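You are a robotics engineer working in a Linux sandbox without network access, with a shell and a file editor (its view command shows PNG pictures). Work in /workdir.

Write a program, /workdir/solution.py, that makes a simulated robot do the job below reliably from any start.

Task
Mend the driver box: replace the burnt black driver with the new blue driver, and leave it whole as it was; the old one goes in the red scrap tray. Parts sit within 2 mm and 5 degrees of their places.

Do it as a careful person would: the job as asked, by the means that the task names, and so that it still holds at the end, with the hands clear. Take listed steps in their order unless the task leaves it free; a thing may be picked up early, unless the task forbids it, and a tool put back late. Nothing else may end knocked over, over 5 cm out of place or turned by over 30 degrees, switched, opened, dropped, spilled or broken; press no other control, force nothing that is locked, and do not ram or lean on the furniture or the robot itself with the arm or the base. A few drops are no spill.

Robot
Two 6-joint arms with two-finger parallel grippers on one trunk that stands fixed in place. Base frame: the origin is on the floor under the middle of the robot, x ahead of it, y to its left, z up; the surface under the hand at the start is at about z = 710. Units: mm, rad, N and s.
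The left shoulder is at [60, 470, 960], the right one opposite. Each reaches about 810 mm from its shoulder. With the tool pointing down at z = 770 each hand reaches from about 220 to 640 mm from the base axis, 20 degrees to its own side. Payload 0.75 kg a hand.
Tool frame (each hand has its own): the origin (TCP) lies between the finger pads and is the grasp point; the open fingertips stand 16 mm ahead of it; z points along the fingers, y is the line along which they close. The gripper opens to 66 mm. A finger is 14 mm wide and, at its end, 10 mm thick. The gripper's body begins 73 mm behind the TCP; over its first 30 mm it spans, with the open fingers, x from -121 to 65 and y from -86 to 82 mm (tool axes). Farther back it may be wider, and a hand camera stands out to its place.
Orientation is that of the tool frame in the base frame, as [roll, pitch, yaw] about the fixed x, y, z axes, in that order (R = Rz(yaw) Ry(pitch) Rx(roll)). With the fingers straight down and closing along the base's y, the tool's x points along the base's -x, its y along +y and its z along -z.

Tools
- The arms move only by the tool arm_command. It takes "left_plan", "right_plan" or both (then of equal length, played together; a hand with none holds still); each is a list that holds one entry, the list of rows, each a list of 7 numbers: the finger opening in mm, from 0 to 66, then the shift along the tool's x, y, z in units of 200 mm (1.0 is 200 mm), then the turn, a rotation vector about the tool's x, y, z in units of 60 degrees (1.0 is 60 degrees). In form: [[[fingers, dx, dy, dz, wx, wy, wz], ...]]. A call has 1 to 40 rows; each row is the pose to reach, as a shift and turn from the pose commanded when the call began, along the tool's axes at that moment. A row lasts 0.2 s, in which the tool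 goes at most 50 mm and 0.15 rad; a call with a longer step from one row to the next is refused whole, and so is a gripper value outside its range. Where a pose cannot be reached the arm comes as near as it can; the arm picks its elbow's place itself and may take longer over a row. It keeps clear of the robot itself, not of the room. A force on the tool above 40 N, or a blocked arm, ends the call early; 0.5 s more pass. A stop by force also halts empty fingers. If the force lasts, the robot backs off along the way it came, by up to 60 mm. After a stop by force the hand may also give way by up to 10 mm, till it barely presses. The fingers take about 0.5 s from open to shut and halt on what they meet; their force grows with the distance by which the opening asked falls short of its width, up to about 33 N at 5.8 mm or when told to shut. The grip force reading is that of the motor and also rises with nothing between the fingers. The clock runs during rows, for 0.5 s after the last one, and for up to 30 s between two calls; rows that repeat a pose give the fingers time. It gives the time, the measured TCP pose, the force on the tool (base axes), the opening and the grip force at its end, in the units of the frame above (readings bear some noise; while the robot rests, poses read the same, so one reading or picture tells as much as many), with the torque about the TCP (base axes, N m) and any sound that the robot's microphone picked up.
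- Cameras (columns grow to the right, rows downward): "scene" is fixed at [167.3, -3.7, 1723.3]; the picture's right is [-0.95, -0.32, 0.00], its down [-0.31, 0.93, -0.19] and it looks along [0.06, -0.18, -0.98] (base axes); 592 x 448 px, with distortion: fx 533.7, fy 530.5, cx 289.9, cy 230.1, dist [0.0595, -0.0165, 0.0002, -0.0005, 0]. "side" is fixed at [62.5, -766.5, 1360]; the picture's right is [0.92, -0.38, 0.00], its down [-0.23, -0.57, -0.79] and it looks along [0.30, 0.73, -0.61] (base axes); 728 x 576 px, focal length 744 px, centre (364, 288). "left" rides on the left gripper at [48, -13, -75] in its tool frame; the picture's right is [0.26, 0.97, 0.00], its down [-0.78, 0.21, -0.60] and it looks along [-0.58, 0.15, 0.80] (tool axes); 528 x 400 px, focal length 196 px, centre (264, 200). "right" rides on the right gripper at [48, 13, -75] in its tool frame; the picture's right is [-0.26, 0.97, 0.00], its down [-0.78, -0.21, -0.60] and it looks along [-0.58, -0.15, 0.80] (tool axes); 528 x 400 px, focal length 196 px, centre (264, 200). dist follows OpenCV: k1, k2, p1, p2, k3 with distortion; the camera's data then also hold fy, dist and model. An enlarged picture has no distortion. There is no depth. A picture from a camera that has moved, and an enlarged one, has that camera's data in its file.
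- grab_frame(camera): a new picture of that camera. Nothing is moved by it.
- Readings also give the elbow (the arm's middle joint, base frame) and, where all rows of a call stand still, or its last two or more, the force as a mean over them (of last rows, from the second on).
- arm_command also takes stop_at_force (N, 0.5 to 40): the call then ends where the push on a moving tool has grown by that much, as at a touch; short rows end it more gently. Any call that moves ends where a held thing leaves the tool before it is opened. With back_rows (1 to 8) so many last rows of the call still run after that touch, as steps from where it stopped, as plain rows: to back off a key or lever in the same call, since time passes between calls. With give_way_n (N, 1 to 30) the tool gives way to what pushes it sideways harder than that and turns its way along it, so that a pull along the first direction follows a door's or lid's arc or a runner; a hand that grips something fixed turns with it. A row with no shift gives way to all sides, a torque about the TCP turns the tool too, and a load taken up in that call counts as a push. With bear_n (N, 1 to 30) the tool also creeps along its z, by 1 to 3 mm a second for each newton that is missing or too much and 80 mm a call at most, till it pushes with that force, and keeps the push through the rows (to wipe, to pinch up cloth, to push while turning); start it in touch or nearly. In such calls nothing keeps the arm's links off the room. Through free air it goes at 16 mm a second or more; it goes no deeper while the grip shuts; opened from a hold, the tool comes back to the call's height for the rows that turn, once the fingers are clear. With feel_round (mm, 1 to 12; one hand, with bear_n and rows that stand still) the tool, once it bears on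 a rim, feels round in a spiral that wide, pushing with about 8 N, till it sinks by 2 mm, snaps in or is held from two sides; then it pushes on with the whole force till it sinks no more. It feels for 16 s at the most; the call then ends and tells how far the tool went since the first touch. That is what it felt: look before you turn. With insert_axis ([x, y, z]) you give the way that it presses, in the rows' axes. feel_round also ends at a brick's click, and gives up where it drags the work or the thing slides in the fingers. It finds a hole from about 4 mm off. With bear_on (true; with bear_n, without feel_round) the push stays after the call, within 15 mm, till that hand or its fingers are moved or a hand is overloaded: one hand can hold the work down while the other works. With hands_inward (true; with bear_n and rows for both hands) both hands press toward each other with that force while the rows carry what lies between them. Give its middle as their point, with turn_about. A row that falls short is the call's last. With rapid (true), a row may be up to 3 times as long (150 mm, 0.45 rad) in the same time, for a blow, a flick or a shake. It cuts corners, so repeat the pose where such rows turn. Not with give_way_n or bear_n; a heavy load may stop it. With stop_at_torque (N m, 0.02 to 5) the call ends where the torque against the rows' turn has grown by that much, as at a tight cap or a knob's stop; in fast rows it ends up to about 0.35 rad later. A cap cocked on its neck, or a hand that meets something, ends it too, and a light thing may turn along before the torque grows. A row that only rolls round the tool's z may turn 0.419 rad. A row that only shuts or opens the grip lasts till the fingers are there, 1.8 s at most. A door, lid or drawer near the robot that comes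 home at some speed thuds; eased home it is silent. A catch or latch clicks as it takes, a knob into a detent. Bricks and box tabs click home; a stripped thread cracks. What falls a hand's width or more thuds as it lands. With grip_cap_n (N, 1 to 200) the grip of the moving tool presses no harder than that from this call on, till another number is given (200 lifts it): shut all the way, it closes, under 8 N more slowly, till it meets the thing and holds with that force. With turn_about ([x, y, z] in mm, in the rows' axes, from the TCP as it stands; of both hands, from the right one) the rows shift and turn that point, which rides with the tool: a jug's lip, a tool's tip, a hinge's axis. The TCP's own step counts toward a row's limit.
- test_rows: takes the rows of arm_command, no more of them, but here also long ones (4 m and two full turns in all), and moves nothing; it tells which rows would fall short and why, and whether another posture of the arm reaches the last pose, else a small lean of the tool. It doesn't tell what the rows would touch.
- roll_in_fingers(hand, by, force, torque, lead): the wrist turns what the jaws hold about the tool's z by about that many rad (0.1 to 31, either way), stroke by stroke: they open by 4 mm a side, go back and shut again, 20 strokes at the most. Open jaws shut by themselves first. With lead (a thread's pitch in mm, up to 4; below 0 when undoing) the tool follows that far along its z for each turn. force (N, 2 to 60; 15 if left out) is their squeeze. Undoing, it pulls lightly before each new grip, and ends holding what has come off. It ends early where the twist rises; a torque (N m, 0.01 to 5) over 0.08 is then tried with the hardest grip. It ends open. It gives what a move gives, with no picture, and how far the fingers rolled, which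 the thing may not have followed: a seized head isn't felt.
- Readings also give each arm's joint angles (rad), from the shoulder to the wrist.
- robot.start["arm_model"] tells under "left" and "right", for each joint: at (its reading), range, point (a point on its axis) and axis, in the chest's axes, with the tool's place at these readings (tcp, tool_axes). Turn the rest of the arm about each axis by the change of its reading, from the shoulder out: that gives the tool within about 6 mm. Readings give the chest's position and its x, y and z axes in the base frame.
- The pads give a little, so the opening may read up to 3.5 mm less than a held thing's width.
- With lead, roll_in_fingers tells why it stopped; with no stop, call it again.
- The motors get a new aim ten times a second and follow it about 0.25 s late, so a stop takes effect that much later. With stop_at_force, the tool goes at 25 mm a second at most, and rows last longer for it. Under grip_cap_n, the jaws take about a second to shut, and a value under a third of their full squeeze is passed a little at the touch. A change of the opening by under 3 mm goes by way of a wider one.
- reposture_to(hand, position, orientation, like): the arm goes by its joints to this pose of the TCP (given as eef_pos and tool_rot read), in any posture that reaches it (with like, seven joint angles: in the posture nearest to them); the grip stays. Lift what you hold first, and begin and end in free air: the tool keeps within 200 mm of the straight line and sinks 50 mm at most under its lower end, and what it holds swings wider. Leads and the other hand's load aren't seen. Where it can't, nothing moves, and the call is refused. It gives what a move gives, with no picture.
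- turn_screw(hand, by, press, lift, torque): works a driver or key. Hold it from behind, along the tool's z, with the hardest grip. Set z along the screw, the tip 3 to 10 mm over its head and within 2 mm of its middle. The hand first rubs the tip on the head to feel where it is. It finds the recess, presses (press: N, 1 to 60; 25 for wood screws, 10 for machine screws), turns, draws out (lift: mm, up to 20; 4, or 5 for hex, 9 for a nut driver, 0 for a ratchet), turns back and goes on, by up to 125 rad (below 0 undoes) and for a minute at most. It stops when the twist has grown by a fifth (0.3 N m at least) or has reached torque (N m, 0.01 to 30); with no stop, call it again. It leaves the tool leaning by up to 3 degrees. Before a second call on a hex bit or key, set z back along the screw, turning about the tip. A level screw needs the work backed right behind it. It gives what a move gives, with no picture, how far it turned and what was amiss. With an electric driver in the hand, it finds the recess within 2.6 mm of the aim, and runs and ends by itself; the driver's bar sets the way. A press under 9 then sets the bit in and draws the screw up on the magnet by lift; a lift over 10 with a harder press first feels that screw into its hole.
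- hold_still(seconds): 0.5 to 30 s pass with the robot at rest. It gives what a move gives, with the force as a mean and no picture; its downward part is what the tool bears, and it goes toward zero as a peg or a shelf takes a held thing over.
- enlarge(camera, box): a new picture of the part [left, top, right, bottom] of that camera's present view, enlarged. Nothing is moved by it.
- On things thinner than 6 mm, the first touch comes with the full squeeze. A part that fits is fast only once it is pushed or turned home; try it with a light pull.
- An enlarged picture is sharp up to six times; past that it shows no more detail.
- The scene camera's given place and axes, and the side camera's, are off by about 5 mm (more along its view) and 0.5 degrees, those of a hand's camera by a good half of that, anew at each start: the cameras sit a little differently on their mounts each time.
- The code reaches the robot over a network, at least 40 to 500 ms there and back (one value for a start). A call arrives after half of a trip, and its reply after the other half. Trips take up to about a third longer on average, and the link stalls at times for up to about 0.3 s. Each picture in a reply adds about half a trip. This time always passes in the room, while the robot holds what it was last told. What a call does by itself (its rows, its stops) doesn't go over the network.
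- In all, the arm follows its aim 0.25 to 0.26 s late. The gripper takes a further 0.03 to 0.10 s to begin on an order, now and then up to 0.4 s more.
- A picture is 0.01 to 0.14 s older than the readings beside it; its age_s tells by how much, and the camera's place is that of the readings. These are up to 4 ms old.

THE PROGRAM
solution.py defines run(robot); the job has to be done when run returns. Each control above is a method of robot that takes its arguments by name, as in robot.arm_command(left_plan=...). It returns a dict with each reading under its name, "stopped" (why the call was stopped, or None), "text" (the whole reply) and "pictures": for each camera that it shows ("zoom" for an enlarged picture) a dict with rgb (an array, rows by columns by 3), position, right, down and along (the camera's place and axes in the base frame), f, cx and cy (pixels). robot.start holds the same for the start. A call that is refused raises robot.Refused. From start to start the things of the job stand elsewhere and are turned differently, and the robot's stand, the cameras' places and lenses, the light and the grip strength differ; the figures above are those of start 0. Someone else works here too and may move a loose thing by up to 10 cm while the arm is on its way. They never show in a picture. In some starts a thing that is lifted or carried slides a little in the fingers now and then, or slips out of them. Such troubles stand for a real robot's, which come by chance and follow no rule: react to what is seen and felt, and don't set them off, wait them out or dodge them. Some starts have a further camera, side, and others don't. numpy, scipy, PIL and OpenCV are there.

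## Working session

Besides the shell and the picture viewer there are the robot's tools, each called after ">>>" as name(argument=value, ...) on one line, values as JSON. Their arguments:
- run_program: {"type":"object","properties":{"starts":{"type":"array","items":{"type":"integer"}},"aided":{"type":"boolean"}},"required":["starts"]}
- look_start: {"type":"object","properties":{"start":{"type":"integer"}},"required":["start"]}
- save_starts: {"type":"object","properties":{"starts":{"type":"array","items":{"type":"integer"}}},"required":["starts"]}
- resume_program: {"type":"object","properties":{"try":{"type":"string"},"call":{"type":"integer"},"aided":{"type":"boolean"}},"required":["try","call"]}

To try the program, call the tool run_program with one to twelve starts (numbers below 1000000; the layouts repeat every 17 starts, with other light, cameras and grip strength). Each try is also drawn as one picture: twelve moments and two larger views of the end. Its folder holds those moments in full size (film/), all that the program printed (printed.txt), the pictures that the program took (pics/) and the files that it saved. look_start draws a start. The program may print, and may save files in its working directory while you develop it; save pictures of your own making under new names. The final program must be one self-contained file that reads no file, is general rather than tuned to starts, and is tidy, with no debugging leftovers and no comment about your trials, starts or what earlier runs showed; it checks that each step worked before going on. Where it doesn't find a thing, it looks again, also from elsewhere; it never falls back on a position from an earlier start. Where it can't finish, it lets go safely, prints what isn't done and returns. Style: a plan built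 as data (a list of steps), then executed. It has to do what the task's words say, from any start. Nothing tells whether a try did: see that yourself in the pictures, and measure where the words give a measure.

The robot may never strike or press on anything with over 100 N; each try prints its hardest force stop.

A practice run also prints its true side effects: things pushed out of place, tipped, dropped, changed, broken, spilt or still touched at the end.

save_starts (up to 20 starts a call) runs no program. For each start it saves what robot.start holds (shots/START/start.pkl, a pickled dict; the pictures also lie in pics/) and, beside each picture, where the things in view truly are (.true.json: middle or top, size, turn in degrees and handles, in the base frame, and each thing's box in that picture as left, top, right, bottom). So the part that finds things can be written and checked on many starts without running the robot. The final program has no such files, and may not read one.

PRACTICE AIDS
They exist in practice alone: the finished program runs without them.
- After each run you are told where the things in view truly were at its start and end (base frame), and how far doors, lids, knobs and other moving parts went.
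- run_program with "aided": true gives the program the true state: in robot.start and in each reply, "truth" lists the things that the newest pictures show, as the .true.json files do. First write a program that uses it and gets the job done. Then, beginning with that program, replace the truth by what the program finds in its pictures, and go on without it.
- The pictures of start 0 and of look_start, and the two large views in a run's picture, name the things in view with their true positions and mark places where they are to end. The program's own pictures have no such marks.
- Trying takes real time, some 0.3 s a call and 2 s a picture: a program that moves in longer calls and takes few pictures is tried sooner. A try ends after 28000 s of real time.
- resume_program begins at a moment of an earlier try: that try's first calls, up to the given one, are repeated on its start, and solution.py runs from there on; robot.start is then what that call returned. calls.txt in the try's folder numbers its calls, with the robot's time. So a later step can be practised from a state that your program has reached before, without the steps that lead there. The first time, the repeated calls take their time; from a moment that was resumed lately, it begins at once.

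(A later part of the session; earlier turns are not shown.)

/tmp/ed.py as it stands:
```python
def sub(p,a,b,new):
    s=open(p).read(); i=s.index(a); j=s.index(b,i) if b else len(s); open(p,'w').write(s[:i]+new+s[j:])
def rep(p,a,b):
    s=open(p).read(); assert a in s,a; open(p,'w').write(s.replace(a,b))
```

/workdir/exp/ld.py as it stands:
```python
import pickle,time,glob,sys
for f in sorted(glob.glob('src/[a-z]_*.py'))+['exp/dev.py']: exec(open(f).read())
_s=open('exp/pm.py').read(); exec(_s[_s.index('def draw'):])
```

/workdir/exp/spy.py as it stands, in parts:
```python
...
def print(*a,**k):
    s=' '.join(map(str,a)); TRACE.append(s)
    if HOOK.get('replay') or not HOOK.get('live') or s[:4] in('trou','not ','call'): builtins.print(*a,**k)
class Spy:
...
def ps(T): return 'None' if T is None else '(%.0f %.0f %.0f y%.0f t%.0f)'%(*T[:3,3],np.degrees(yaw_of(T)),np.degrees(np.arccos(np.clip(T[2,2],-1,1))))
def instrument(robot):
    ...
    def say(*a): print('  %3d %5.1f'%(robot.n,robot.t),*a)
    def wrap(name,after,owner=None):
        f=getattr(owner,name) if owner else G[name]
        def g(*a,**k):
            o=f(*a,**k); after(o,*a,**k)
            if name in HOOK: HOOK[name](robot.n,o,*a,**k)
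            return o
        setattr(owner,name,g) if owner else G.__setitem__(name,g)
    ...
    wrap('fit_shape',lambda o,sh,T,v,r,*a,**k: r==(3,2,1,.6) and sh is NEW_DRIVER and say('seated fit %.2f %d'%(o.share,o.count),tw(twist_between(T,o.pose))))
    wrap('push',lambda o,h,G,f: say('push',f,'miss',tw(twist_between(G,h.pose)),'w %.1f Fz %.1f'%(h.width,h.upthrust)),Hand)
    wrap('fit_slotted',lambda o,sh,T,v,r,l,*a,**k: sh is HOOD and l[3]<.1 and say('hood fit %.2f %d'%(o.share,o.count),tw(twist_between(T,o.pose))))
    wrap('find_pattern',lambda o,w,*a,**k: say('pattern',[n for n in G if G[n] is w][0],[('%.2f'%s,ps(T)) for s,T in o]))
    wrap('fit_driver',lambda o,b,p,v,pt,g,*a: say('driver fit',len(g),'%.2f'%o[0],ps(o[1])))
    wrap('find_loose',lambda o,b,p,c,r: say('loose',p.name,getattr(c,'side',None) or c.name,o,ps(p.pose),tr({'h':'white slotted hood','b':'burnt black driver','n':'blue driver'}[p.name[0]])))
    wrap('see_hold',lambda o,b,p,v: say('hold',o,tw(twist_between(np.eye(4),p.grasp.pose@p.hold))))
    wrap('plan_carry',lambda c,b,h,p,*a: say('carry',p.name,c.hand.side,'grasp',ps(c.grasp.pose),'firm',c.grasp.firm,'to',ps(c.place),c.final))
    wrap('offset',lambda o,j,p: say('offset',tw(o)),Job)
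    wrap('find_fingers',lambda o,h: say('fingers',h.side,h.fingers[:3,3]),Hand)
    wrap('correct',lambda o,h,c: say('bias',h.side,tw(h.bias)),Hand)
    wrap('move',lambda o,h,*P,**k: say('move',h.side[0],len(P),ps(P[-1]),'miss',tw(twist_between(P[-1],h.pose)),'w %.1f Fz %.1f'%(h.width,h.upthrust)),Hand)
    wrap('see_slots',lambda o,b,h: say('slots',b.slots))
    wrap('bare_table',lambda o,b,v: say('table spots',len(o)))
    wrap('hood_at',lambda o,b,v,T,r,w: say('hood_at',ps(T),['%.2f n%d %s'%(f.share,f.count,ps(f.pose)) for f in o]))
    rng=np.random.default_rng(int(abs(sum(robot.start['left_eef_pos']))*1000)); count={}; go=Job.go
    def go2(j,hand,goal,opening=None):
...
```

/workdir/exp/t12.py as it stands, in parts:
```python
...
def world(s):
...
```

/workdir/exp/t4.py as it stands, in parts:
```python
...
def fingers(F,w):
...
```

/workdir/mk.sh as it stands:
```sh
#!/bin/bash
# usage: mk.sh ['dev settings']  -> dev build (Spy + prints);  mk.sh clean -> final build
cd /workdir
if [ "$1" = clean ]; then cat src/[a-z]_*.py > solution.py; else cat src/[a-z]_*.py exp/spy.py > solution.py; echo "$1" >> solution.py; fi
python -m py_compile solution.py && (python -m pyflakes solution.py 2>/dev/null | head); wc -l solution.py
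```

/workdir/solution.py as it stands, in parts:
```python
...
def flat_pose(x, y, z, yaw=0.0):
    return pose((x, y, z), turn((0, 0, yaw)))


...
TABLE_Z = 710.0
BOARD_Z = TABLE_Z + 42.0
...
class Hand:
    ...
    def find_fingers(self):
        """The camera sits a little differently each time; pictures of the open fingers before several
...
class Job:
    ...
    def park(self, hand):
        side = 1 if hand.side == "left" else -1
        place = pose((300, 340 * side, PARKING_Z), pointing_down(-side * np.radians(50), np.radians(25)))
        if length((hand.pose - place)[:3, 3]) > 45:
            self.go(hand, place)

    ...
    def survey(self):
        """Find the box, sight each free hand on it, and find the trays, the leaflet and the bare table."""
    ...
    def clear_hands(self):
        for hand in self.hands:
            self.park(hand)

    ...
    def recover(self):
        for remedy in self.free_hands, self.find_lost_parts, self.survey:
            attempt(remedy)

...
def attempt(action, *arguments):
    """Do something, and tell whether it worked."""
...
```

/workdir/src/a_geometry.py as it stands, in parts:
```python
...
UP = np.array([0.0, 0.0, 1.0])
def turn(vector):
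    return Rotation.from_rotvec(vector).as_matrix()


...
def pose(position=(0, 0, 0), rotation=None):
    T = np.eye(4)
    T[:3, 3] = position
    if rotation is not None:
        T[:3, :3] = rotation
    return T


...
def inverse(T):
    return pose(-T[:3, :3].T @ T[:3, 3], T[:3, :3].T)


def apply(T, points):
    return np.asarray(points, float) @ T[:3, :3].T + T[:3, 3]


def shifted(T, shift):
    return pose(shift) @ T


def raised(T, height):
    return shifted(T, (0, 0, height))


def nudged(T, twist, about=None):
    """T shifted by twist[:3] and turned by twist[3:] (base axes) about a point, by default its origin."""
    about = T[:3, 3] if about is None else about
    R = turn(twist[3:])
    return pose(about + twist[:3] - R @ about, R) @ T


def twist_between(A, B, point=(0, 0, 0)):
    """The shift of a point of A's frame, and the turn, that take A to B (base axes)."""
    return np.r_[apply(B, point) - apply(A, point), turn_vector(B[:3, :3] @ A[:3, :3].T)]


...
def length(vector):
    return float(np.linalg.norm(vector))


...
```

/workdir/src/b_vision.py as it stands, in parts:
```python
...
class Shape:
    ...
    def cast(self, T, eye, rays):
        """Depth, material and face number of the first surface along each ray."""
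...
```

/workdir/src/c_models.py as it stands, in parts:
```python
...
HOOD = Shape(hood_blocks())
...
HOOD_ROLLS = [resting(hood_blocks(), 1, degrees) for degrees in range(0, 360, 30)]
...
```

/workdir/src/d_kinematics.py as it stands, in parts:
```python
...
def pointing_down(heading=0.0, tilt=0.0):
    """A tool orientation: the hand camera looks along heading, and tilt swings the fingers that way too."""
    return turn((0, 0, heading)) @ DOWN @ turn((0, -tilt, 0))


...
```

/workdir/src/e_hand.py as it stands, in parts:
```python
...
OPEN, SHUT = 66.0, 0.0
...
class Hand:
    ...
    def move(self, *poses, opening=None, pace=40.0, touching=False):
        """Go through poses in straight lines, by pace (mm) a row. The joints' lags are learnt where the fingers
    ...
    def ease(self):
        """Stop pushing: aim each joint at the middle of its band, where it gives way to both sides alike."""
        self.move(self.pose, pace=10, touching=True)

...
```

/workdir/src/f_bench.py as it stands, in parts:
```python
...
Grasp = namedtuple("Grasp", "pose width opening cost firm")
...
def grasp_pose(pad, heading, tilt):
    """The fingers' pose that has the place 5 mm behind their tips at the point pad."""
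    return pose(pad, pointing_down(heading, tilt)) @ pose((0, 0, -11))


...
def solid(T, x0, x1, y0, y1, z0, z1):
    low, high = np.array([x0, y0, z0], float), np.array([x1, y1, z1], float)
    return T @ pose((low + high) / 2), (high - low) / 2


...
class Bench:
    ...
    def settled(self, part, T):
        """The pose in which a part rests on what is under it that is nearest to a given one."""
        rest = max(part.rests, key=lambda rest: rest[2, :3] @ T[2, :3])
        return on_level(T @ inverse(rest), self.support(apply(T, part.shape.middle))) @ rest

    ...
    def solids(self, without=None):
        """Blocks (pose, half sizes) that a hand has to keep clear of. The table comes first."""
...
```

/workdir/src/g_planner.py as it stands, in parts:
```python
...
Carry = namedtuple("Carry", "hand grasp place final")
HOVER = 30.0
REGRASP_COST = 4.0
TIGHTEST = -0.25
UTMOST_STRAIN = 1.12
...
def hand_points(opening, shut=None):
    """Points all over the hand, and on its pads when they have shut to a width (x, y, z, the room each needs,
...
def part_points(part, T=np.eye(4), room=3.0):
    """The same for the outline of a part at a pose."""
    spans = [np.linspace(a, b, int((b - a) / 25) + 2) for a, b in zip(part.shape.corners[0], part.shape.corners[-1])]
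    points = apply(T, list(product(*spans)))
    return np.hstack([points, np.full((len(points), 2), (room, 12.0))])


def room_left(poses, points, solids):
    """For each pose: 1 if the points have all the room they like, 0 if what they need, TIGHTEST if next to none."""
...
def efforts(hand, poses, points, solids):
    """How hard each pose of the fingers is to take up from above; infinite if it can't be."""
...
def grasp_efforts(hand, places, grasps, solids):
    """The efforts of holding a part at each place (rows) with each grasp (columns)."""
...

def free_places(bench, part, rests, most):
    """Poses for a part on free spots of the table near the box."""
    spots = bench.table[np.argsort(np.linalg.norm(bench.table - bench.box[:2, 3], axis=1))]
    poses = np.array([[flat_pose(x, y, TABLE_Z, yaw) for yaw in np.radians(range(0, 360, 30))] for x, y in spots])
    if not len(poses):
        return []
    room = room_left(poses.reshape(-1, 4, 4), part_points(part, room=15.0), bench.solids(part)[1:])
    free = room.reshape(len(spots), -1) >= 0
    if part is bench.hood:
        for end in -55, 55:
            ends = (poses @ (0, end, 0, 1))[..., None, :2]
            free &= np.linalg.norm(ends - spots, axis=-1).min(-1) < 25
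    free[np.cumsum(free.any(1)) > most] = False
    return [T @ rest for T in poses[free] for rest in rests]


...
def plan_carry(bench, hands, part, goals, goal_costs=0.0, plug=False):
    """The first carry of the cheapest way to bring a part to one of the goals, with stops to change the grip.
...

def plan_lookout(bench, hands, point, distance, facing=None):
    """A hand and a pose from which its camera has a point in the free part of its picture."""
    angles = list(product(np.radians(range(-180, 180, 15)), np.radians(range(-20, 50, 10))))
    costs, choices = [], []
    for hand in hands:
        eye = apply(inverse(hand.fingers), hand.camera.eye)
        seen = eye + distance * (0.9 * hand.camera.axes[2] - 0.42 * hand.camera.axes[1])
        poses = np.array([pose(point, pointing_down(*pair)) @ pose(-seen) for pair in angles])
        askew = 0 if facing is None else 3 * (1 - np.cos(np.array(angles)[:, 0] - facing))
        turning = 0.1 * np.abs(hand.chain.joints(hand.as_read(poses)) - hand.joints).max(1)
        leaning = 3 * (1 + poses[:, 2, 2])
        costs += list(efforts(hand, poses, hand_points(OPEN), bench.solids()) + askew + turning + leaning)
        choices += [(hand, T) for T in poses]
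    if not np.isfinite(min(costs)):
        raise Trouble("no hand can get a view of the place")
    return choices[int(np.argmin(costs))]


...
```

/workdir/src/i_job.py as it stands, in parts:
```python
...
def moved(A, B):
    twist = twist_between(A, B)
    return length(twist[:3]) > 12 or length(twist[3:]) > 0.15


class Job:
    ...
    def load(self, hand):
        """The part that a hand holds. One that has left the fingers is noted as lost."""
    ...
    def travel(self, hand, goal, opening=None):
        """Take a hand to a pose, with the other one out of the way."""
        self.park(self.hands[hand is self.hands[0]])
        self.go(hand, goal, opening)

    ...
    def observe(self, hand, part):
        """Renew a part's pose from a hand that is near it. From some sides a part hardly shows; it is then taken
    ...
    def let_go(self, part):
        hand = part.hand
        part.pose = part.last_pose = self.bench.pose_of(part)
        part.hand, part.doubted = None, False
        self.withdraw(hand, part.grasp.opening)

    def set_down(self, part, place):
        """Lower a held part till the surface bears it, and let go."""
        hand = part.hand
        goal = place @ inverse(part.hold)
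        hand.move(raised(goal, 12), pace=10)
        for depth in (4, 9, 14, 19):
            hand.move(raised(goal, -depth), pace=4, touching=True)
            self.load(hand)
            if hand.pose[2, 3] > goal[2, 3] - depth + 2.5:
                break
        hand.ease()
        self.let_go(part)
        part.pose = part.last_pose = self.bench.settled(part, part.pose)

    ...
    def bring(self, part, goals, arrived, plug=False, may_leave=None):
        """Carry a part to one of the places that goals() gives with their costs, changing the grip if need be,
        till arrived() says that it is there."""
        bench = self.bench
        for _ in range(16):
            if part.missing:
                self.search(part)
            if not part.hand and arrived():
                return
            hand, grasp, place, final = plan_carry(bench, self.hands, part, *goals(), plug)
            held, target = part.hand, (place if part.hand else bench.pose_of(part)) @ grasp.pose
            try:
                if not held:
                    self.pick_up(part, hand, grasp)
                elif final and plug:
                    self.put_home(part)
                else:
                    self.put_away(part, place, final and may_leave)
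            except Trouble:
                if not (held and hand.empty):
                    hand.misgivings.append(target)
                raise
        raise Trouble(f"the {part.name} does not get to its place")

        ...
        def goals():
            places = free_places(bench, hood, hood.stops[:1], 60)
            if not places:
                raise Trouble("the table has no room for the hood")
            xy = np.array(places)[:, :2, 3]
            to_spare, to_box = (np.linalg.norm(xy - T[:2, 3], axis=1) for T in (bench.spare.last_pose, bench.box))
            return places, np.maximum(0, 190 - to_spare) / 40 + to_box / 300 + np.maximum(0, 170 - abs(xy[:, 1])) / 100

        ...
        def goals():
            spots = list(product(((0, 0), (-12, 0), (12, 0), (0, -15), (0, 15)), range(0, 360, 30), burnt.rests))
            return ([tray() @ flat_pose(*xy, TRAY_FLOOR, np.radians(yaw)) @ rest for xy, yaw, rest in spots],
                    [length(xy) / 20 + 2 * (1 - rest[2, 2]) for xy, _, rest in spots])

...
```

```bash
cd /workdir && cat > exp/t62.py <<'E'
import sys
exec(open('exp/t12.py').read().split("if __name__")[0])
bad=pickle.load(open('exp/bad%s.pkl'%sys.argv[1],'rb'))
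HS=[(pose(HOOD.middle), HOOD.corners[-1] - HOOD.middle)]
def rolled():
    G=[]
    for side,heading,along,deg,roll in product(range(4),(np.pi/2,-np.pi/2),(0,-35,35,-70,70),range(-60,61,15),(-30,-15,0,15,30)):
        width,height=(35.,48.) if side%2 else (48.,35.); r=np.radians(roll)
        for depth,play in (7,8),(7,14):
            d=depth+width/2*abs(np.tan(r)); T=inverse(HOOD_ROLLS[3*side])@nudged(grasp_pose((0,along,height-d),heading,np.radians(deg)),np.r_[0,0,0,0,r,0],np.array([0,along,height-d]))
            w=np.ceil(width*np.cos(r)+(d+8)*abs(np.sin(r))*1.0)
            if w+play<=66 and room_left([T],hand_points(w+play),HS)[0]>=0: G.append(Grasp(T,w,w+play,0,False))
    return G
def walls():
    G=[]
    for deg,flip in product(range(-60,61,15),(0,np.pi)):
        t=np.radians(deg)
        for s in (-1,1):
            G+=[Grasp(inverse(HOOD_ROLLS[6])@grasp_pose((s*22.8,a,27),np.pi/2+flip,t),2.,16.,0,False) for a in (0,-35,35)]
            if abs(deg)<=30: G.append(Grasp(inverse(HOOD_ROLLS[6])@grasp_pose((0,s*83.8,27),flip,t),2.,16.,0,False))
    return G
A,Wl=rolled(),walls(); print(len(A),len(Wl))
last=None; tot=np.zeros(6,int)
for s,T in bad:
    if s!=last: B,H,t=world(s); B.slots=('good',)*4; B.spare.pose=None; B.hood.plugged=False; last=s
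    B.hood.pose=T; S=B.solids(B.hood)
    feas=lambda T,G:min(grasp_efforts(h,[T],G,S).min() for h in H)
    a,b=feas(T,A),feas(T,Wl)
    # drag
    pts=part_points(B.hood,room=0); r0=room_left([T],pts,S[1:])[0]; best=None
    for dist in (25,50,80,120,160):
        for ang in np.radians(range(0,360,30)):
            d=np.array([np.cos(ang),np.sin(ang),0]); path=[shifted(T,d*u) for u in np.arange(8,dist+1,8)]
            if room_left(path,pts,S[1:]).min()<min(r0,0)-.1: continue
            if feas(shifted(T,d*dist),B.hood.grasps)<6: best=(dist,round(np.degrees(ang))); break
        if best: break
    m=apply(T,HOOD.middle); ok=[np.isfinite(a),np.isfinite(b),best is not None]; tot+=ok+[ok[0] or ok[1],ok[0] or ok[2],any(ok)]
    print(s,'rel',(m-B.box[:3,3]).round()[:2],'x',m[0].round(),'up %.1f'%T[2,2],'| rolled %.1f wall %.1f drag'%(a,b),best)
print('rolled wall drag r+w r+d any',tot,'of',len(bad))
E
export OMP_NUM_THREADS=1 OPENBLAS_NUM_THREADS=1; time (python exp/t62.py 0 > /tmp/a0 & python exp/t62.py 1 > /tmp/a1; wait); cat /tmp/a0 /tmp/a1 | cut -c1-130
```

```text
2760 128
0 rel [-87. -55.] x 218.0 up -0.0 | rolled 1.9 wall inf drag None
0 rel [-90. -14.] x 215.0 up -1.0 | rolled inf wall 0.4 drag None
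0 rel [108.  35.] x 413.0 up -1.0 | rolled 1.7 wall 0.0 drag (25, 270)
0 rel [135. -91.] x 440.0 up -1.0 | rolled 0.1 wall 0.0 drag (25, 120)
0 rel [148. -96.] x 453.0 up -1.0 | rolled 2.3 wall 0.0 drag (25, 150)
0 rel [-92.  -7.] x 213.0 up -1.0 | rolled inf wall 0.6 drag None
0 rel [-97.  -1.] x 208.0 up -1.0 | rolled inf wall 1.6 drag None
0 rel [-92. -13.] x 213.0 up -1.0 | rolled inf wall 0.6 drag None
2 rel [-95.   9.] x 260.0 up -1.0 | rolled inf wall 0.0 drag None
2 rel [-116.   10.] x 239.0 up -1.0 | rolled inf wall 0.0 drag (50, 60)
2 rel [-96.  -8.] x 259.0 up -1.0 | rolled inf wall 0.0 drag None
2 rel [-96.  40.] x 259.0 up -1.0 | rolled 5.1 wall 0.0 drag None
2 rel [-89.   4.] x 266.0 up -1.0 | rolled inf wall 0.0 drag None
4 rel [-93.  11.] x 212.0 up -1.0 | rolled inf wall 0.9 drag None
4 rel [-77. -42.] x 228.0 up -0.0 | rolled 2.2 wall inf drag None
4 rel [-93. -21.] x 212.0 up -1.0 | rolled inf wall 0.8 drag None
6 rel [-82.   7.] x 373.0 up -1.0 | rolled inf wall 0.0 drag (25, 120)
8 rel [138.  12.] x 593.0 up 1.0 | rolled 0.4 wall inf drag (25, 150)
8 rel [ 180. -177.] x 635.0 up -1.0 | rolled inf wall 0.9 drag (25, 120)
8 rel [ 53. -93.] x 508.0 up 0.9 | rolled 0.0 wall inf drag (25, 270)
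8 rel [-86.  -6.] x 369.0 up -1.0 | rolled inf wall 0.0 drag (25, 120)
8 rel [152. -93.] x 607.0 up -1.0 | rolled 0.9 wall 1.0 drag (50, 210)
8 rel [ 61. -43.] x 516.0 up 0.5 | rolled 0.1 wall inf drag (25, 0)
8 rel [-90.  -9.] x 365.0 up -1.0 | rolled 1.4 wall 0.0 drag (25, 120)
8 rel [-85.  -0.] x 370.0 up -0.5 | rolled 0.4 wall 0.1 drag (25, 150)
8 rel [120.  -8.] x 575.0 up -1.0 | rolled 1.3 wall 0.6 drag (25, 30)
10 rel [-142.  -12.] x 263.0 up -1.0 | rolled 0.0 wall 0.0 drag (25, 0)
10 rel [-78.  17.] x 327.0 up -0.5 | rolled 8.7 wall 0.1 drag (25, 150)
10 rel [-89.   7.] x 316.0 up -1.0 | rolled 4.1 wall 0.0 drag (25, 120)
10 rel [-171.   65.] x 234.0 up -1.0 | rolled 0.5 wall 0.0 drag (25, 0)
10 rel [-88.  29.] x 317.0 up -1.0 | rolled inf wall 0.0 drag (25, 90)
10 rel [-140.    4.] x 265.0 up -1.0 | rolled 0.0 wall 0.0 drag (25, 0)
10 rel [-168.   27.] x 237.0 up -1.0 | rolled inf wall 0.0 drag (50, 0)
10 rel [-83.   5.] x 322.0 up 1.0 | rolled inf wall inf drag (25, 120)
10 rel [-204.   20.] x 201.0 up -0.0 | rolled inf wall inf drag (80, 0)
12 rel [-89. -21.] x 266.0 up -1.0 | rolled inf wall 0.0 drag None
12 rel [ 133. -228.] x 488.0 up -1.0 | rolled inf wall 0.0 drag (25, 120)
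12 rel [-93. -16.] x 262.0 up -1.0 | rolled inf wall 0.0 drag None
12 rel [-134.    2.] x 221.0 up 1.0 | rolled inf wall inf drag None
14 rel [ 128. -161.] x 533.0 up -1.0 | rolled 1.7 wall 0.0 drag (25, 150)
14 rel [91. -7.] x 496.0 up -1.0 | rolled inf wall 0.0 drag (25, 30)
14 rel [ 129. -149.] x 534.0 up -1.0 | rolled inf wall 0.0 drag (25, 150)
14 rel [130. -59.] x 535.0 up -1.0 | rolled 20.6 wall 0.0 drag (25, 150)
14 rel [127. -92.] x 532.0 up -1.0 | rolled 3.3 wall 0.1 drag (25, 120)
14 rel [ 130. -122.] x 535.0 up -1.0 | rolled inf wall 0.2 drag (25, 150)
14 rel [133.   3.] x 538.0 up 1.0 | rolled inf wall inf drag (25, 120)
14 rel [ 132. -137.] x 537.0 up -1.0 | rolled inf wall 0.2 drag (25, 150)
14 rel [124. -25.] x 529.0 up -1.0 | rolled 0.8 wall 0.0 drag (25, 120)
14 rel [ 130. -128.] x 535.0 up -1.0 | rolled inf wall 0.2 drag (25, 150)
14 rel [ 129. -149.] x 534.0 up -1.0 | rolled inf wall 0.1 drag (25, 150)
14 rel [ 120. -140.] x 525.0 up -0.6 | rolled 0.1 wall 0.4 drag (160, 240)
14 rel [126. -96.] x 531.0 up -1.0 | rolled 0.1 wall 0.1 drag (25, 120)
14 rel [124. -83.] x 529.0 up -1.0 | rolled 1.0 wall 0.3 drag (25, 120)
14 rel [ 124. -156.] x 529.0 up 1.0 | rolled 0.1 wall inf drag (25, 120)
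14 rel [ 127. -112.] x 532.0 up -1.0 | rolled 0.1 wall 0.1 drag (25, 120)
14 rel [124. -74.] x 529.0 up -1.0 | rolled 1.0 wall 0.1 drag (25, 120)
16 rel [-89.  -3.] x 216.0 up -1.0 | rolled inf wall 0.4 drag None
16 rel [-79.  33.] x 226.0 up -0.0 | rolled inf wall inf drag None
16 rel [-106.   -9.] x 199.0 up -0.0 | rolled inf wall inf drag None
16 rel [173. -86.] x 478.0 up -1.0 | rolled 4.4 wall 0.0 drag (25, 120)
16 rel [-83.  -1.] x 222.0 up -1.0 | rolled inf wall 0.4 drag None
16 rel [168. -16.] x 473.0 up 1.0 | rolled 2.3 wall inf drag (25, 150)
rolled wall drag r+w r+d any [30 49 43 56 46 59] of 62
2760 128
1 rel [122. -17.] x 577.0 up -1.0 | rolled inf wall 0.2 drag (25, 180)
1 rel [ 61. -37.] x 516.0 up 0.5 | rolled 2.0 wall inf drag (25, 0)
1 rel [121. -22.] x 576.0 up 1.0 | rolled inf wall inf drag (25, 210)
1 rel [123.   8.] x 578.0 up 1.0 | rolled inf wall inf drag (25, 210)
1 rel [119. -59.] x 574.0 up -1.0 | rolled 7.3 wall 0.2 drag (25, 150)
1 rel [-85.  15.] x 370.0 up -1.0 | rolled inf wall 0.0 drag (25, 120)
1 rel [124. -25.] x 579.0 up -1.0 | rolled inf wall 0.1 drag (25, 180)
3 rel [-84.  33.] x 221.0 up -1.0 | rolled inf wall 0.0 drag None
3 rel [86. 13.] x 391.0 up -1.0 | rolled inf wall 0.0 drag (25, 0)
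3 rel [-95. -15.] x 210.0 up -1.0 | rolled inf wall 1.2 drag None
3 rel [-92.  20.] x 213.0 up -1.0 | rolled inf wall 0.6 drag None
3 rel [-101.   11.] x 204.0 up -0.0 | rolled inf wall inf drag None
3 rel [-85. -89.] x 220.0 up 1.0 | rolled 2.2 wall inf drag None
3 rel [-89.   5.] x 216.0 up -1.0 | rolled inf wall 0.3 drag None
7 rel [104. -96.] x 509.0 up -1.0 | rolled inf wall 0.2 drag (25, 150)
7 rel [ 109. -173.] x 514.0 up -1.0 | rolled 0.1 wall 0.0 drag (25, 120)
7 rel [-81. -26.] x 324.0 up -1.0 | rolled inf wall 0.0 drag (25, 120)
7 rel [104. -41.] x 509.0 up -1.0 | rolled inf wall 0.0 drag (25, 210)
7 rel [ 103. -114.] x 508.0 up -1.0 | rolled 0.6 wall 0.1 drag (25, 150)
7 rel [106. -31.] x 511.0 up -1.0 | rolled inf wall 0.0 drag (50, 240)
7 rel [ 102. -129.] x 507.0 up -1.0 | rolled 0.5 wall 0.0 drag (25, 120)
7 rel [101. -56.] x 506.0 up -1.0 | rolled inf wall 0.1 drag (120, 270)
7 rel [103. -27.] x 508.0 up -1.0 | rolled inf wall 0.0 drag (160, 270)
7 rel [107. -97.] x 512.0 up -1.0 | rolled inf wall 0.2 drag (25, 150)
7 rel [ 105. -139.] x 510.0 up -1.0 | rolled 7.5 wall 0.0 drag (25, 120)
9 rel [128.  -5.] x 583.0 up 1.0 | rolled 0.5 wall inf drag (25, 180)
9 rel [-86.  -7.] x 369.0 up -1.0 | rolled inf wall 0.0 drag (25, 120)
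9 rel [141. -96.] x 596.0 up -1.0 | rolled 0.2 wall 0.3 drag (25, 180)
9 rel [ 163. -116.] x 618.0 up -1.0 | rolled 0.1 wall 0.2 drag (25, 120)
9 rel [ 188. -172.] x 643.0 up -1.0 | rolled 0.9 wall 0.4 drag (50, 180)
9 rel [122. -42.] x 577.0 up -1.0 | rolled 1.0 wall 0.9 drag (120, 270)
9 rel [134. -42.] x 589.0 up -1.0 | rolled 1.0 wall 0.8 drag (50, 240)
9 rel [ 157. -115.] x 612.0 up -1.0 | rolled 0.5 wall 0.6 drag (50, 150)
9 rel [ 152. -116.] x 607.0 up -1.0 | rolled 0.6 wall 0.9 drag (50, 240)
9 rel [135. -46.] x 590.0 up -1.0 | rolled 0.4 wall 0.7 drag (25, 180)
9 rel [ 171. -138.] x 626.0 up -1.0 | rolled 0.5 wall 0.4 drag (50, 150)
11 rel [-84. -29.] x 371.0 up -1.0 | rolled inf wall 0.0 drag (25, 120)
11 rel [128.  97.] x 583.0 up -1.0 | rolled 1.1 wall 0.7 drag (50, 300)
11 rel [147.  81.] x 602.0 up -1.0 | rolled 21.8 wall 0.4 drag (25, 270)
11 rel [137.  15.] x 592.0 up 1.0 | rolled 1.4 wall inf drag (25, 180)
13 rel [121. -26.] x 576.0 up -1.0 | rolled 9.1 wall 0.1 drag (25, 120)
13 rel [137. -12.] x 592.0 up -0.6 | rolled inf wall 0.2 drag (80, 90)
13 rel [124. -34.] x 579.0 up -1.0 | rolled inf wall 0.1 drag (25, 120)
13 rel [-91.   9.] x 364.0 up -1.0 | rolled 2.2 wall 0.0 drag (25, 120)
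13 rel [119.  16.] x 574.0 up -0.0 | rolled 0.6 wall inf drag (25, 180)
15 rel [119. -26.] x 474.0 up -1.0 | rolled inf wall 0.1 drag (25, 120)
15 rel [123. -47.] x 478.0 up -1.0 | rolled 0.2 wall 0.1 drag (25, 120)
15 rel [-128.   36.] x 227.0 up -0.0 | rolled 1.0 wall inf drag (50, 330)
15 rel [-102.    4.] x 253.0 up -1.0 | rolled 10.2 wall 0.1 drag None
15 rel [-79. -39.] x 276.0 up -1.0 | rolled 1.8 wall 0.0 drag None
15 rel [122.   3.] x 477.0 up 1.0 | rolled inf wall inf drag (25, 120)
15 rel [-85.  24.] x 270.0 up -1.0 | rolled inf wall 0.0 drag None
15 rel [-96.   1.] x 259.0 up -1.0 | rolled inf wall 0.0 drag None
rolled wall drag r+w r+d any [27 43 43 49 46 52] of 53
real	0m12.888s
user	0m23.428s
sys	0m0.184s
```

```bash
cd /workdir && cat exp/ed.py && cat > /tmp/e1.py <<'E'
exec(open('/workdir/exp/ed.py').read())
E
```

```text
def sub(p,a,b,new):
    s=open(p).read(); i=s.index(a); j=s.index(b,i) if b else len(s); open(p,'w').write(s[:i]+new+s[j:])
def rep(p,a,b):
    s=open(p).read(); assert a in s,a; open(p,'w').write(s.replace(a,b))
```

>>> save_starts(starts=[242])

```text
shots/242: start.pkl, pics/000_scene.true.json, pics/000_right.true.json, pics/000_left.true.json, pics/000_side.true.json
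```

```bash
cd /workdir && cat > /tmp/e1.py <<'E'
exec(open('/workdir/exp/ed.py').read())
g='src/g_planner.py'
rep(g,'''HOVER = 30.0
REGRASP_COST = 4.0
''','''Drag = namedtuple("Drag", "hand touch shift")
HOVER = 30.0
REGRASP_COST = 4.0
CRAMPED_COST = 9.0
''')
rep(g,'''def free_places(bench, part, rests, most):''','''def least_efforts(hands, part, places, solids):
    """How hard a part is to grip at each place."""
    own = [grasp.cost for grasp in part.grasps]
    return np.min([grasp_efforts(hand, places, part.grasps, solids) + own for hand in hands], (0, 2))


def free_places(bench, part, rests, most):''')
rep(g,'''def plan_lookout(bench, hands, point, distance, facing=None):''','''def bearing_points(part, way):
    """Points on top of a loose part, each with how badly a fingertip that moves one way would hold there."""
    steps = np.array(list(product((-0.2, 0, 0.2), repeat=3))) * np.ptp(part.shape.corners, axis=0)
    eye = part.pose[:3, 3] + 3000 * UP
    rays = apply(part.pose, part.shape.middle + steps) + np.array([-4, 0, 4])[:, None, None] * way - eye
    depths = np.minimum(part.shape.cast(part.pose, eye, rays.reshape(-1, 3))[0], 1.1).reshape(3, -1, 1)
    behind, points, ahead = eye + rays * depths
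    rough, falling = np.abs(behind + ahead - 2 * points)[:, 2], np.maximum(behind - ahead, 0)[:, 2]
    return points, rough + falling + np.linalg.norm(steps, axis=1) / 20


def plan_drag(bench, hands, part):
    """Where shut fingertips can bear on a part that lies too near something to be gripped well, and the shift
    that brings it into the open. None if it needs no such shift, or there is none."""
    solids, start = bench.solids(part), part.pose
    if least_efforts(hands, part, [start], solids)[0] < CRAMPED_COST:
        return None
    shifts = [far * turn(angle * UP)[:, 0] for angle in np.radians(range(0, 360, 30)) for far in (40, 70, 110)]
    gripping = least_efforts(hands, part, [bench.settled(part, shifted(start, shift)) for shift in shifts], solids)
    ways = [shifted(start, share * shift) for shift in shifts for share in np.linspace(0.1, 1, 10)]
    room = room_left(ways, part_points(part, room=0.0), solids[1:]).reshape(len(shifts), -1)
    costs = gripping + np.linalg.norm(shifts, axis=1) * (0.02 + 0.5 * np.maximum(-room, 0).mean(1)) - 2 * room[:, -1]
    shift = shifts[costs.argmin()]
    points, slips = bearing_points(part, shift / length(shift))
    angles = list(product(np.radians(range(-180, 180, 15)), np.radians(range(-45, 46, 15))))
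    touches = np.array([pose(point + 5 * abs(np.sin(tilt)) * UP, pointing_down(heading, tilt)) @ pose((0, 0, -16))
                        for point in points for heading, tilt in angles])
    own, tips = [solid(raised(start, -6), *block[:6]) for block in part.shape.blocks if block[7]], hand_points(SHUT)
    total = np.array([efforts(hand, touches, tips, solids + own) + efforts(hand, shifted(touches, shift), tips, solids)
                      for hand in hands]) + np.repeat(slips, len(angles))
    h, k = np.unravel_index(total.argmin(), total.shape)
    return Drag(hands[h], touches[k], shift) if costs.min() + total.min() < 3 * CRAMPED_COST else None


def plan_lookout(bench, hands, point, distance, facing=None):''')
j='src/i_job.py'
rep(j,'''        hand = part.hand
        goal = place @ inverse(part.hold)
        hand.move(raised(goal, 12), pace=10)
        for depth in (4, 9, 14, 19):
            hand.move(raised(goal, -depth), pace=4, touching=True)
            self.load(hand)
            if hand.pose[2, 3] > goal[2, 3] - depth + 2.5:
                break
        hand.ease()
        self.let_go(part)
        part.pose = part.last_pose = self.bench.settled(part, part.pose)
''','''        self.feel_down(part.hand, place @ inverse(part.hold))
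        part.hand.ease()
        self.let_go(part)
        part.pose = part.last_pose = self.bench.settled(part, part.pose)

    def drag(self, part, hand, touch, shift):
        """Slide a loose part along with the tips of the shut fingers."""
        expected = part.pose
        top = apply(expected, part.shape.corners)[:, 2].max()
        self.travel(hand, raised(touch, top + 50 - touch[2, 3]), SHUT)
        self.observe(hand, part)
        if not moved(expected, part.pose):
            hand.misgivings.append(touch)
            self.feel_down(hand, shifted(touch, twist_between(expected, part.pose, part.shape.middle)[:3]))
            pressing = raised(hand.pose, -7)
            hand.move(pressing, shifted(pressing, shift), pace=5, touching=True)
            part.pose = part.last_pose = self.bench.settled(part, shifted(part.pose, shift))
            hand.move(raised(hand.pose, top + 50 - hand.pose[2, 3]), pace=10, touching=True)
            self.observe(hand, part)
''')
rep(j,'''    def set_down(self, part, place):''','''    def feel_down(self, hand, goal):
        """Lower a hand to about a pose, till it or its load is borne."""
        hand.move(raised(goal, 12), pace=10)
        for depth in (4, 9, 14, 19):
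            hand.move(raised(goal, -depth), pace=4, touching=True)
            self.load(hand)
            if hand.pose[2, 3] > goal[2, 3] - depth + 2.5:
                break

    def set_down(self, part, place):''')
rep(j,'''            hand, grasp, place, final = plan_carry(bench, self.hands, part, *goals(), plug)
''','''            drag = part is bench.hood and not part.hand and not part.plugged and plan_drag(bench, self.hands, part)
            if drag:
                self.drag(part, *drag)
                continue
            hand, grasp, place, final = plan_carry(bench, self.hands, part, *goals(), plug)
''')
rep('exp/spy.py',"    wrap('offset',","    wrap('plan_drag',lambda d,b,h,p: d and say('drag',d.hand.side,ps(d.touch),d.shift))\n    wrap('offset',")
E
python /tmp/e1.py; cat > exp/t63.py <<'E'
import sys
exec(open('exp/t12.py').read().split("if __name__")[0])
D=pickle.load(open('exp/drops%s.pkl'%sys.argv[1],'rb')); n=np.zeros(4,int)
for s,E in D.items():
    B,H,t=world(s); B.slots=('good',)*4; B.spare.pose=None; B.hood.plugged=False
    for T in E:
        B.hood.pose=T; c=least_efforts(H,B.hood,[T],B.solids(B.hood))[0]; n[0]+=1
        if c<CRAMPED_COST: continue
        t0=time.time(); d=plan_drag(B,H,B.hood); m=apply(T,HOOD.middle); n[1]+=1; n[2]+=d is None; n[3]+=d is None and not np.isfinite(c)
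        print(s,'rel',(m-B.box[:3,3]).round()[:2],'x',m[0].round(),'up %.1f'%T[2,2],'cost %.0f'%c,d and (d.hand.side[0],(apply(d.touch,(0,0,16))-m).round(),'tilt %.0f'%np.degrees(np.arccos(-d.touch[2,2])),d.shift.round()[:2]),'%.1fs'%(time.time()-t0))
print('all, cramped, no drag, hopeless',n)
E
export OMP_NUM_THREADS=1 OPENBLAS_NUM_THREADS=1; time (python exp/t63.py 0 > /tmp/a0 & python exp/t63.py 1 > /tmp/a1; wait); cat /tmp/a0 | sed 's/array//g' | cut -c1-130; tail -1 /tmp/a1
```

```text
0 rel [-87. -55.] x 218.0 up -0.0 cost inf ('r', ([-0., -0., 25.]), 'tilt 15', ([ 35., -20.])) 0.9s
0 rel [-90. -14.] x 215.0 up -1.0 cost inf None 0.4s
0 rel [108.  35.] x 413.0 up -1.0 cost inf ('r', ([ -0.,  -0., -15.]), 'tilt 0', ([  -0., -110.])) 0.9s
0 rel [ 147. -113.] x 452.0 up -1.0 cost 12 ('r', ([  0.,   0., -15.]), 'tilt 0', ([-35., -20.])) 0.9s
0 rel [135. -91.] x 440.0 up -1.0 cost inf ('r', ([ -0.,  -0., -15.]), 'tilt 0', ([-20., -35.])) 0.9s
0 rel [89. 13.] x 394.0 up -1.0 cost 11 ('l', ([  0.,   0., -14.]), 'tilt 15', ([  0., 110.])) 1.1s
0 rel [148. -96.] x 453.0 up -1.0 cost inf ('r', ([  9.,   2., -14.]), 'tilt 15', ([-35., -20.])) 0.9s
0 rel [-92.  -7.] x 213.0 up -1.0 cost inf None 0.5s
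0 rel [-97.  -1.] x 208.0 up -1.0 cost inf None 0.5s
0 rel [-92. -13.] x 213.0 up -1.0 cost inf None 0.5s
2 rel [-95.   9.] x 260.0 up -1.0 cost inf None 0.6s
2 rel [-116.   10.] x 239.0 up -1.0 cost inf ('l', ([-10.,   1., -14.]), 'tilt 15', ([35., 61.])) 0.5s
2 rel [-96.  -8.] x 259.0 up -1.0 cost inf None 0.7s
2 rel [-96.  40.] x 259.0 up -1.0 cost inf ('l', ([-10.,  -0., -14.]), 'tilt 15', ([20., 35.])) 0.6s
2 rel [-89.   4.] x 266.0 up -1.0 cost inf None 0.6s
4 rel [-93.  11.] x 212.0 up -1.0 cost inf None 0.5s
4 rel [-77. -42.] x 228.0 up -0.0 cost inf None 1.1s
4 rel [-93. -21.] x 212.0 up -1.0 cost inf None 0.5s
4 rel [ 171. -107.] x 476.0 up -1.0 cost 9 ('r', ([  0.,   0., -15.]), 'tilt 0', ([-35.,  20.])) 0.8s
6 rel [-82.   7.] x 373.0 up -1.0 cost inf ('l', ([ -0.,   0., -15.]), 'tilt 0', ([-35.,  20.])) 1.2s
8 rel [138.  12.] x 593.0 up 1.0 cost inf ('r', ([ 0.,  0., 20.]), 'tilt 30', ([-20., -35.])) 0.4s
8 rel [ 180. -177.] x 635.0 up -1.0 cost inf ('r', ([ 10.,  -1., -14.]), 'tilt 15', ([-61., -35.])) 0.5s
8 rel [ 53. -93.] x 508.0 up 0.9 cost inf ('r', ([-0.,  0., 21.]), 'tilt 15', ([ 61., -35.])) 1.2s
8 rel [-86.  -6.] x 369.0 up -1.0 cost inf ('r', ([  0.,   0., -15.]), 'tilt 0', ([-35.,  20.])) 1.1s
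8 rel [152. -93.] x 607.0 up -1.0 cost inf ('r', ([  9.,   3., -13.]), 'tilt 30', ([-55., -95.])) 0.5s
8 rel [ 61. -43.] x 516.0 up 0.5 cost inf ('r', ([-6.,  1., 27.]), 'tilt 30', ([40.,  0.])) 0.7s
8 rel [-90.  -9.] x 365.0 up -1.0 cost inf ('r', ([ -0.,  -0., -15.]), 'tilt 0', ([-35.,  20.])) 1.2s
8 rel [-85.  -0.] x 370.0 up -0.5 cost inf ('r', ([ 6., -0., 25.]), 'tilt 0', ([-20.,  35.])) 1.5s
8 rel [120.  -8.] x 575.0 up -1.0 cost inf None 0.5s
10 rel [-142.  -12.] x 263.0 up -1.0 cost inf ('l', ([  0.,  -0., -15.]), 'tilt 0', ([35., 20.])) 0.8s
10 rel [-138.  -31.] x 267.0 up -1.0 cost 9 ('l', ([ -0.,  -0., -15.]), 'tilt 0', ([20., 35.])) 0.9s
10 rel [-78.  17.] x 327.0 up -0.5 cost inf ('l', ([-0., -0., 27.]), 'tilt 0', ([-20., -35.])) 1.3s
10 rel [-89.   7.] x 316.0 up -1.0 cost inf ('l', ([ -0.,  -0., -15.]), 'tilt 0', ([-20.,  35.])) 0.8s
10 rel [-171.   65.] x 234.0 up -1.0 cost inf ('l', ([ -0.,   0., -14.]), 'tilt 15', ([ 61., -35.])) 0.6s
10 rel [-88.  29.] x 317.0 up -1.0 cost inf ('l', ([  0.,  -0., -15.]), 'tilt 0', ([-20., -35.])) 0.9s
10 rel [-140.    4.] x 265.0 up -1.0 cost inf ('l', ([  0.,   0., -15.]), 'tilt 0', ([ 20., -35.])) 0.8s
10 rel [-140.    7.] x 265.0 up 1.0 cost 16 ('l', ([ 0., -0., 19.]), 'tilt 15', ([ 20., -35.])) 1.0s
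10 rel [-168.   27.] x 237.0 up -1.0 cost inf ('l', ([-10.,   1., -14.]), 'tilt 15', ([ 61., -35.])) 0.7s
10 rel [-83.   5.] x 322.0 up 1.0 cost inf ('l', ([ 0., -0., 18.]), 'tilt 0', ([-35.,  20.])) 1.3s
10 rel [-204.   20.] x 201.0 up -0.0 cost inf ('l', ([-0.,  0., 27.]), 'tilt 30', ([ 95., -55.])) 1.0s
12 rel [-89. -21.] x 266.0 up -1.0 cost inf ('l', ([-11.,  34., -15.]), 'tilt 0', ([ 20., -35.])) 0.7s
12 rel [  55. -218.] x 410.0 up -0.8 cost 25 ('r', ([-11.,  -5.,  25.]), 'tilt 15', ([ 20., -35.])) 0.9s
12 rel [ 128. -134.] x 483.0 up -1.0 cost 11 ('r', ([ 10.,  -1., -14.]), 'tilt 15', ([-35., -20.])) 0.7s
12 rel [ 133. -228.] x 488.0 up -1.0 cost inf ('r', ([ 10.,  -1., -14.]), 'tilt 15', ([-40.,   0.])) 0.7s
12 rel [-93. -16.] x 262.0 up -1.0 cost inf ('l', ([-10.,  34., -14.]), 'tilt 15', ([ 20., -35.])) 0.7s
12 rel [-134.    2.] x 221.0 up 1.0 cost inf ('l', ([-0.,  0., 19.]), 'tilt 15', ([55., 95.])) 0.8s
14 rel [115. -11.] x 520.0 up 1.0 cost 11 ('r', ([ 0.,  0., 19.]), 'tilt 15', ([-20., -35.])) 0.8s
14 rel [ 128. -161.] x 533.0 up -1.0 cost inf ('r', ([ 10.,   0., -14.]), 'tilt 15', ([-35.,  20.])) 0.7s
14 rel [91. -7.] x 496.0 up -1.0 cost inf ('r', ([ 10.,  -0., -14.]), 'tilt 15', ([  -0., -110.])) 0.6s
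14 rel [ 129. -149.] x 534.0 up -1.0 cost inf ('r', ([ 10.,   0., -14.]), 'tilt 15', ([-35.,  20.])) 0.6s
14 rel [130. -59.] x 535.0 up -1.0 cost inf ('r', ([ 10.,   0., -14.]), 'tilt 15', ([-35., -61.])) 0.6s
14 rel [127. -92.] x 532.0 up -1.0 cost inf ('r', ([  9., -34., -14.]), 'tilt 15', ([-35., -20.])) 0.6s
14 rel [ 130. -122.] x 535.0 up -1.0 cost inf ('r', ([ 10.,   0., -14.]), 'tilt 15', ([-35., -20.])) 0.7s
14 rel [133.   3.] x 538.0 up 1.0 cost inf ('r', ([-0.,  0., 20.]), 'tilt 30', ([-35., -61.])) 0.7s
14 rel [ 132. -137.] x 537.0 up -1.0 cost inf ('r', ([ 10.,  -0., -14.]), 'tilt 15', ([-40.,   0.])) 0.7s
14 rel [112. -51.] x 517.0 up -1.0 cost 10 ('r', ([ 10.,   1., -14.]), 'tilt 15', ([-20., -35.])) 0.6s
14 rel [ 120. -111.] x 525.0 up -1.0 cost 13 ('r', ([ -0.,   0., -15.]), 'tilt 0', ([-35., -20.])) 0.6s
14 rel [124. -25.] x 529.0 up -1.0 cost inf ('r', ([  0.,   0., -14.]), 'tilt 15', ([-20., -35.])) 0.5s
14 rel [ 130. -128.] x 535.0 up -1.0 cost inf ('r', ([ 10.,  -0., -14.]), 'tilt 15', ([-40.,   0.])) 0.6s
14 rel [ 129. -149.] x 534.0 up -1.0 cost inf ('r', ([ 10.,  -0., -14.]), 'tilt 15', ([-35.,  20.])) 0.6s
14 rel [ 120. -140.] x 525.0 up -0.6 cost inf ('r', ([ 5.,  2., 27.]), 'tilt 0', ([-35., -61.])) 0.8s
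14 rel [126. -96.] x 531.0 up -1.0 cost inf ('r', ([ -0.,   0., -15.]), 'tilt 0', ([-35., -20.])) 0.9s
14 rel [124. -83.] x 529.0 up -1.0 cost inf ('r', ([ -0.,  -0., -15.]), 'tilt 0', ([-20., -35.])) 0.6s
14 rel [ 120. -107.] x 525.0 up -1.0 cost 14 ('r', ([ 10.,   1., -14.]), 'tilt 15', ([-20., -35.])) 0.7s
14 rel [ 124. -156.] x 529.0 up 1.0 cost inf ('r', ([ 0.,  0., 19.]), 'tilt 15', ([-35.,  20.])) 0.9s
14 rel [ 127. -112.] x 532.0 up -1.0 cost inf ('r', ([ 10.,  -1., -14.]), 'tilt 15', ([-35., -20.])) 0.7s
14 rel [124. -74.] x 529.0 up -1.0 cost inf ('r', ([ -0.,   0., -14.]), 'tilt 15', ([-20., -35.])) 0.7s
16 rel [-89.  -3.] x 216.0 up -1.0 cost inf None 0.8s
16 rel [-79.  33.] x 226.0 up -0.0 cost inf ('r', ([-0.,  0., 25.]), 'tilt 15', ([35., 20.])) 1.1s
16 rel [-106.   -9.] x 199.0 up -0.0 cost inf ('r', ([-0.,  0., 27.]), 'tilt 30', ([61., 35.])) 0.8s
16 rel [173. -86.] x 478.0 up -1.0 cost inf ('r', ([ 10.,   0., -14.]), 'tilt 15', ([-40.,   0.])) 1.1s
16 rel [-83.  -1.] x 222.0 up -1.0 cost inf None 0.6s
16 rel [168. -16.] x 473.0 up 1.0 cost inf ('r', ([ 0., -0., 19.]), 'tilt 15', ([-40.,   0.])) 1.1s
all, cramped, no drag, hopeless [711  73  13  13]
all, cramped, no drag, hopeless [632  56   8   8]
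real	1m13.079s
user	2m0.592s
sys	0m2.592s
```

```bash
cd /workdir && cat > /tmp/e1.py <<'E'
exec(open('/workdir/exp/ed.py').read())
g='src/g_planner.py'
sub(g,'''    ways = [shifted(start, share * shift)''','''    shift = shifts[costs.argmin()]''','''    ways = [shifted(start, share * shift) for shift in shifts for share in np.linspace(0, 1, 12)]
    room = np.reshape([room_left(ways, part_points(part, room=0.0), [one]) for one in solids[1:]], (-1, len(shifts), 12))
    blocked = np.any(room < np.minimum(room[..., :1], 0) - 0.2, (0, 2))
    costs = np.where(blocked, np.inf, gripping + np.linalg.norm(shifts, axis=1) / 50 - 2 * room[..., -1].min(0))
''')
E
python /tmp/e1.py; export OMP_NUM_THREADS=1 OPENBLAS_NUM_THREADS=1; time (python exp/t63.py 0 > /tmp/a0 & python exp/t63.py 1 > /tmp/a1; wait); cat /tmp/a0 /tmp/a1| grep "None\|all" | sed 's/array//g' | cut -c1-130
cat > exp/res.py <<'E'
# dev: resume with the hood loose and the swap done. needs RES=(start, hood xy)
def _run(robot):
    now=robot.start; st=pickle.loads(RES_START); first=st['pictures']['scene']['rgb']
    st.update({k:v for k,v in now.items() if k.startswith(('left_','right_'))})
    for side in ('left','right'): st.update({k:v for k,v in robot.reposture_to(hand=side,position=list(st[side+'_eef_pos']),orientation=list(st[side+'_tool_rot'])).items() if k.startswith(('left_','right_'))})
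    for side in ('left','right'): st.update({k:v for k,v in robot.arm_command(**{side+'_plan':[[[66,0,0,0,0,0,0]]*4]}).items() if k.startswith(('left_','right_'))})
    st['pictures']={c:robot.grab_frame(camera=c)['pictures'][c] for c in st['pictures']}
    robot.start=st; job=Job(robot); b=job.bench
    job.cameras[0].view.rgb=first.astype(np.float32)
    b.slots=('good',)*4; b.hood.plugged=False; b.box=flat_pose(*RES[0],BOARD_Z)
    for h in job.hands: h.find_fingers(); job.park(h); h.find_fingers()
    job.survey(); b.hood.last_pose=flat_pose(*RES[1],TABLE_Z+40)
    for f in range(5):
        if f: job.recover()
        if attempt(job.put_hood_back): print('trouble none: hood back'); break
    job.clear_hands()
E
cat > mkres.sh <<'E'
#!/bin/bash
cd /workdir; ./mk.sh "RES=$2"; python - <<P >> solution.py
import pickle,numpy as np,zlib,base64
s=pickle.load(open('shots/$1/start.pkl','rb'))
s['pictures']={k:{'rgb':v['rgb']} if k=='scene' else None for k,v in s['pictures'].items()}; s.pop('text',0)
print('import zlib,base64; RES_START=zlib.decompress(base64.b64decode(%r))'%base64.b64encode(zlib.compress(pickle.dumps(s))))
P
cat exp/res.py >> solution.py; ls -la solution.py
E
chmod +x mkres.sh; cp solution.py exp/solution_040.py; ./mkres.sh 242 "((305,-10),(440,-160))"
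```

```text
0 rel [-87. -55.] x 218.0 up -0.0 cost inf None 1.3s
0 rel [-90. -14.] x 215.0 up -1.0 cost inf None 0.8s
0 rel [-92.  -7.] x 213.0 up -1.0 cost inf None 0.9s
0 rel [-97.  -1.] x 208.0 up -1.0 cost inf None 0.8s
0 rel [-92. -13.] x 213.0 up -1.0 cost inf None 0.7s
2 rel [-95.   9.] x 260.0 up -1.0 cost inf None 0.9s
2 rel [-116.   10.] x 239.0 up -1.0 cost inf None 0.9s
2 rel [-96.  -8.] x 259.0 up -1.0 cost inf None 0.9s
2 rel [-96.  40.] x 259.0 up -1.0 cost inf None 0.9s
2 rel [-89.   4.] x 266.0 up -1.0 cost inf None 0.9s
4 rel [-93.  11.] x 212.0 up -1.0 cost inf None 0.8s
4 rel [-77. -42.] x 228.0 up -0.0 cost inf None 1.8s
4 rel [-93. -21.] x 212.0 up -1.0 cost inf None 0.8s
8 rel [120.  -8.] x 575.0 up -1.0 cost inf None 0.7s
12 rel [-89. -21.] x 266.0 up -1.0 cost inf None 0.9s
12 rel [-93. -16.] x 262.0 up -1.0 cost inf None 1.0s
12 rel [-134.    2.] x 221.0 up 1.0 cost inf None 1.3s
16 rel [-89.  -3.] x 216.0 up -1.0 cost inf None 0.8s
16 rel [-79.  33.] x 226.0 up -0.0 cost inf None 1.4s
16 rel [-106.   -9.] x 199.0 up -0.0 cost inf None 0.9s
16 rel [-83.  -1.] x 222.0 up -1.0 cost inf None 0.7s
all, cramped, no drag, hopeless [711  73  21  21]
3 rel [-84.  33.] x 221.0 up -1.0 cost inf None 1.0s
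3 rel [-95. -15.] x 210.0 up -1.0 cost inf None 0.8s
3 rel [-92.  20.] x 213.0 up -1.0 cost inf None 0.8s
3 rel [-101.   11.] x 204.0 up -0.0 cost inf None 1.4s
3 rel [-85. -89.] x 220.0 up 1.0 cost inf None 1.5s
3 rel [-89.   5.] x 216.0 up -1.0 cost inf None 0.8s
7 rel [112. -27.] x 517.0 up 0.9 cost 32 None 1.2s
7 rel [101. -56.] x 506.0 up -1.0 cost inf None 1.0s
11 rel [147.  81.] x 602.0 up -1.0 cost inf None 0.6s
15 rel [-102.    4.] x 253.0 up -1.0 cost inf None 0.8s
15 rel [-79. -39.] x 276.0 up -1.0 cost inf None 0.8s
15 rel [-85.  24.] x 270.0 up -1.0 cost inf None 0.9s
15 rel [-96.   1.] x 259.0 up -1.0 cost inf None 0.6s
all, cramped, no drag, hopeless [632  56  13  12]
2234 solution.py
-rw-r--r-- 1 agent agent 653417 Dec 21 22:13 solution.py
real	1m42.918s
user	2m55.023s
sys	0m2.823s
```

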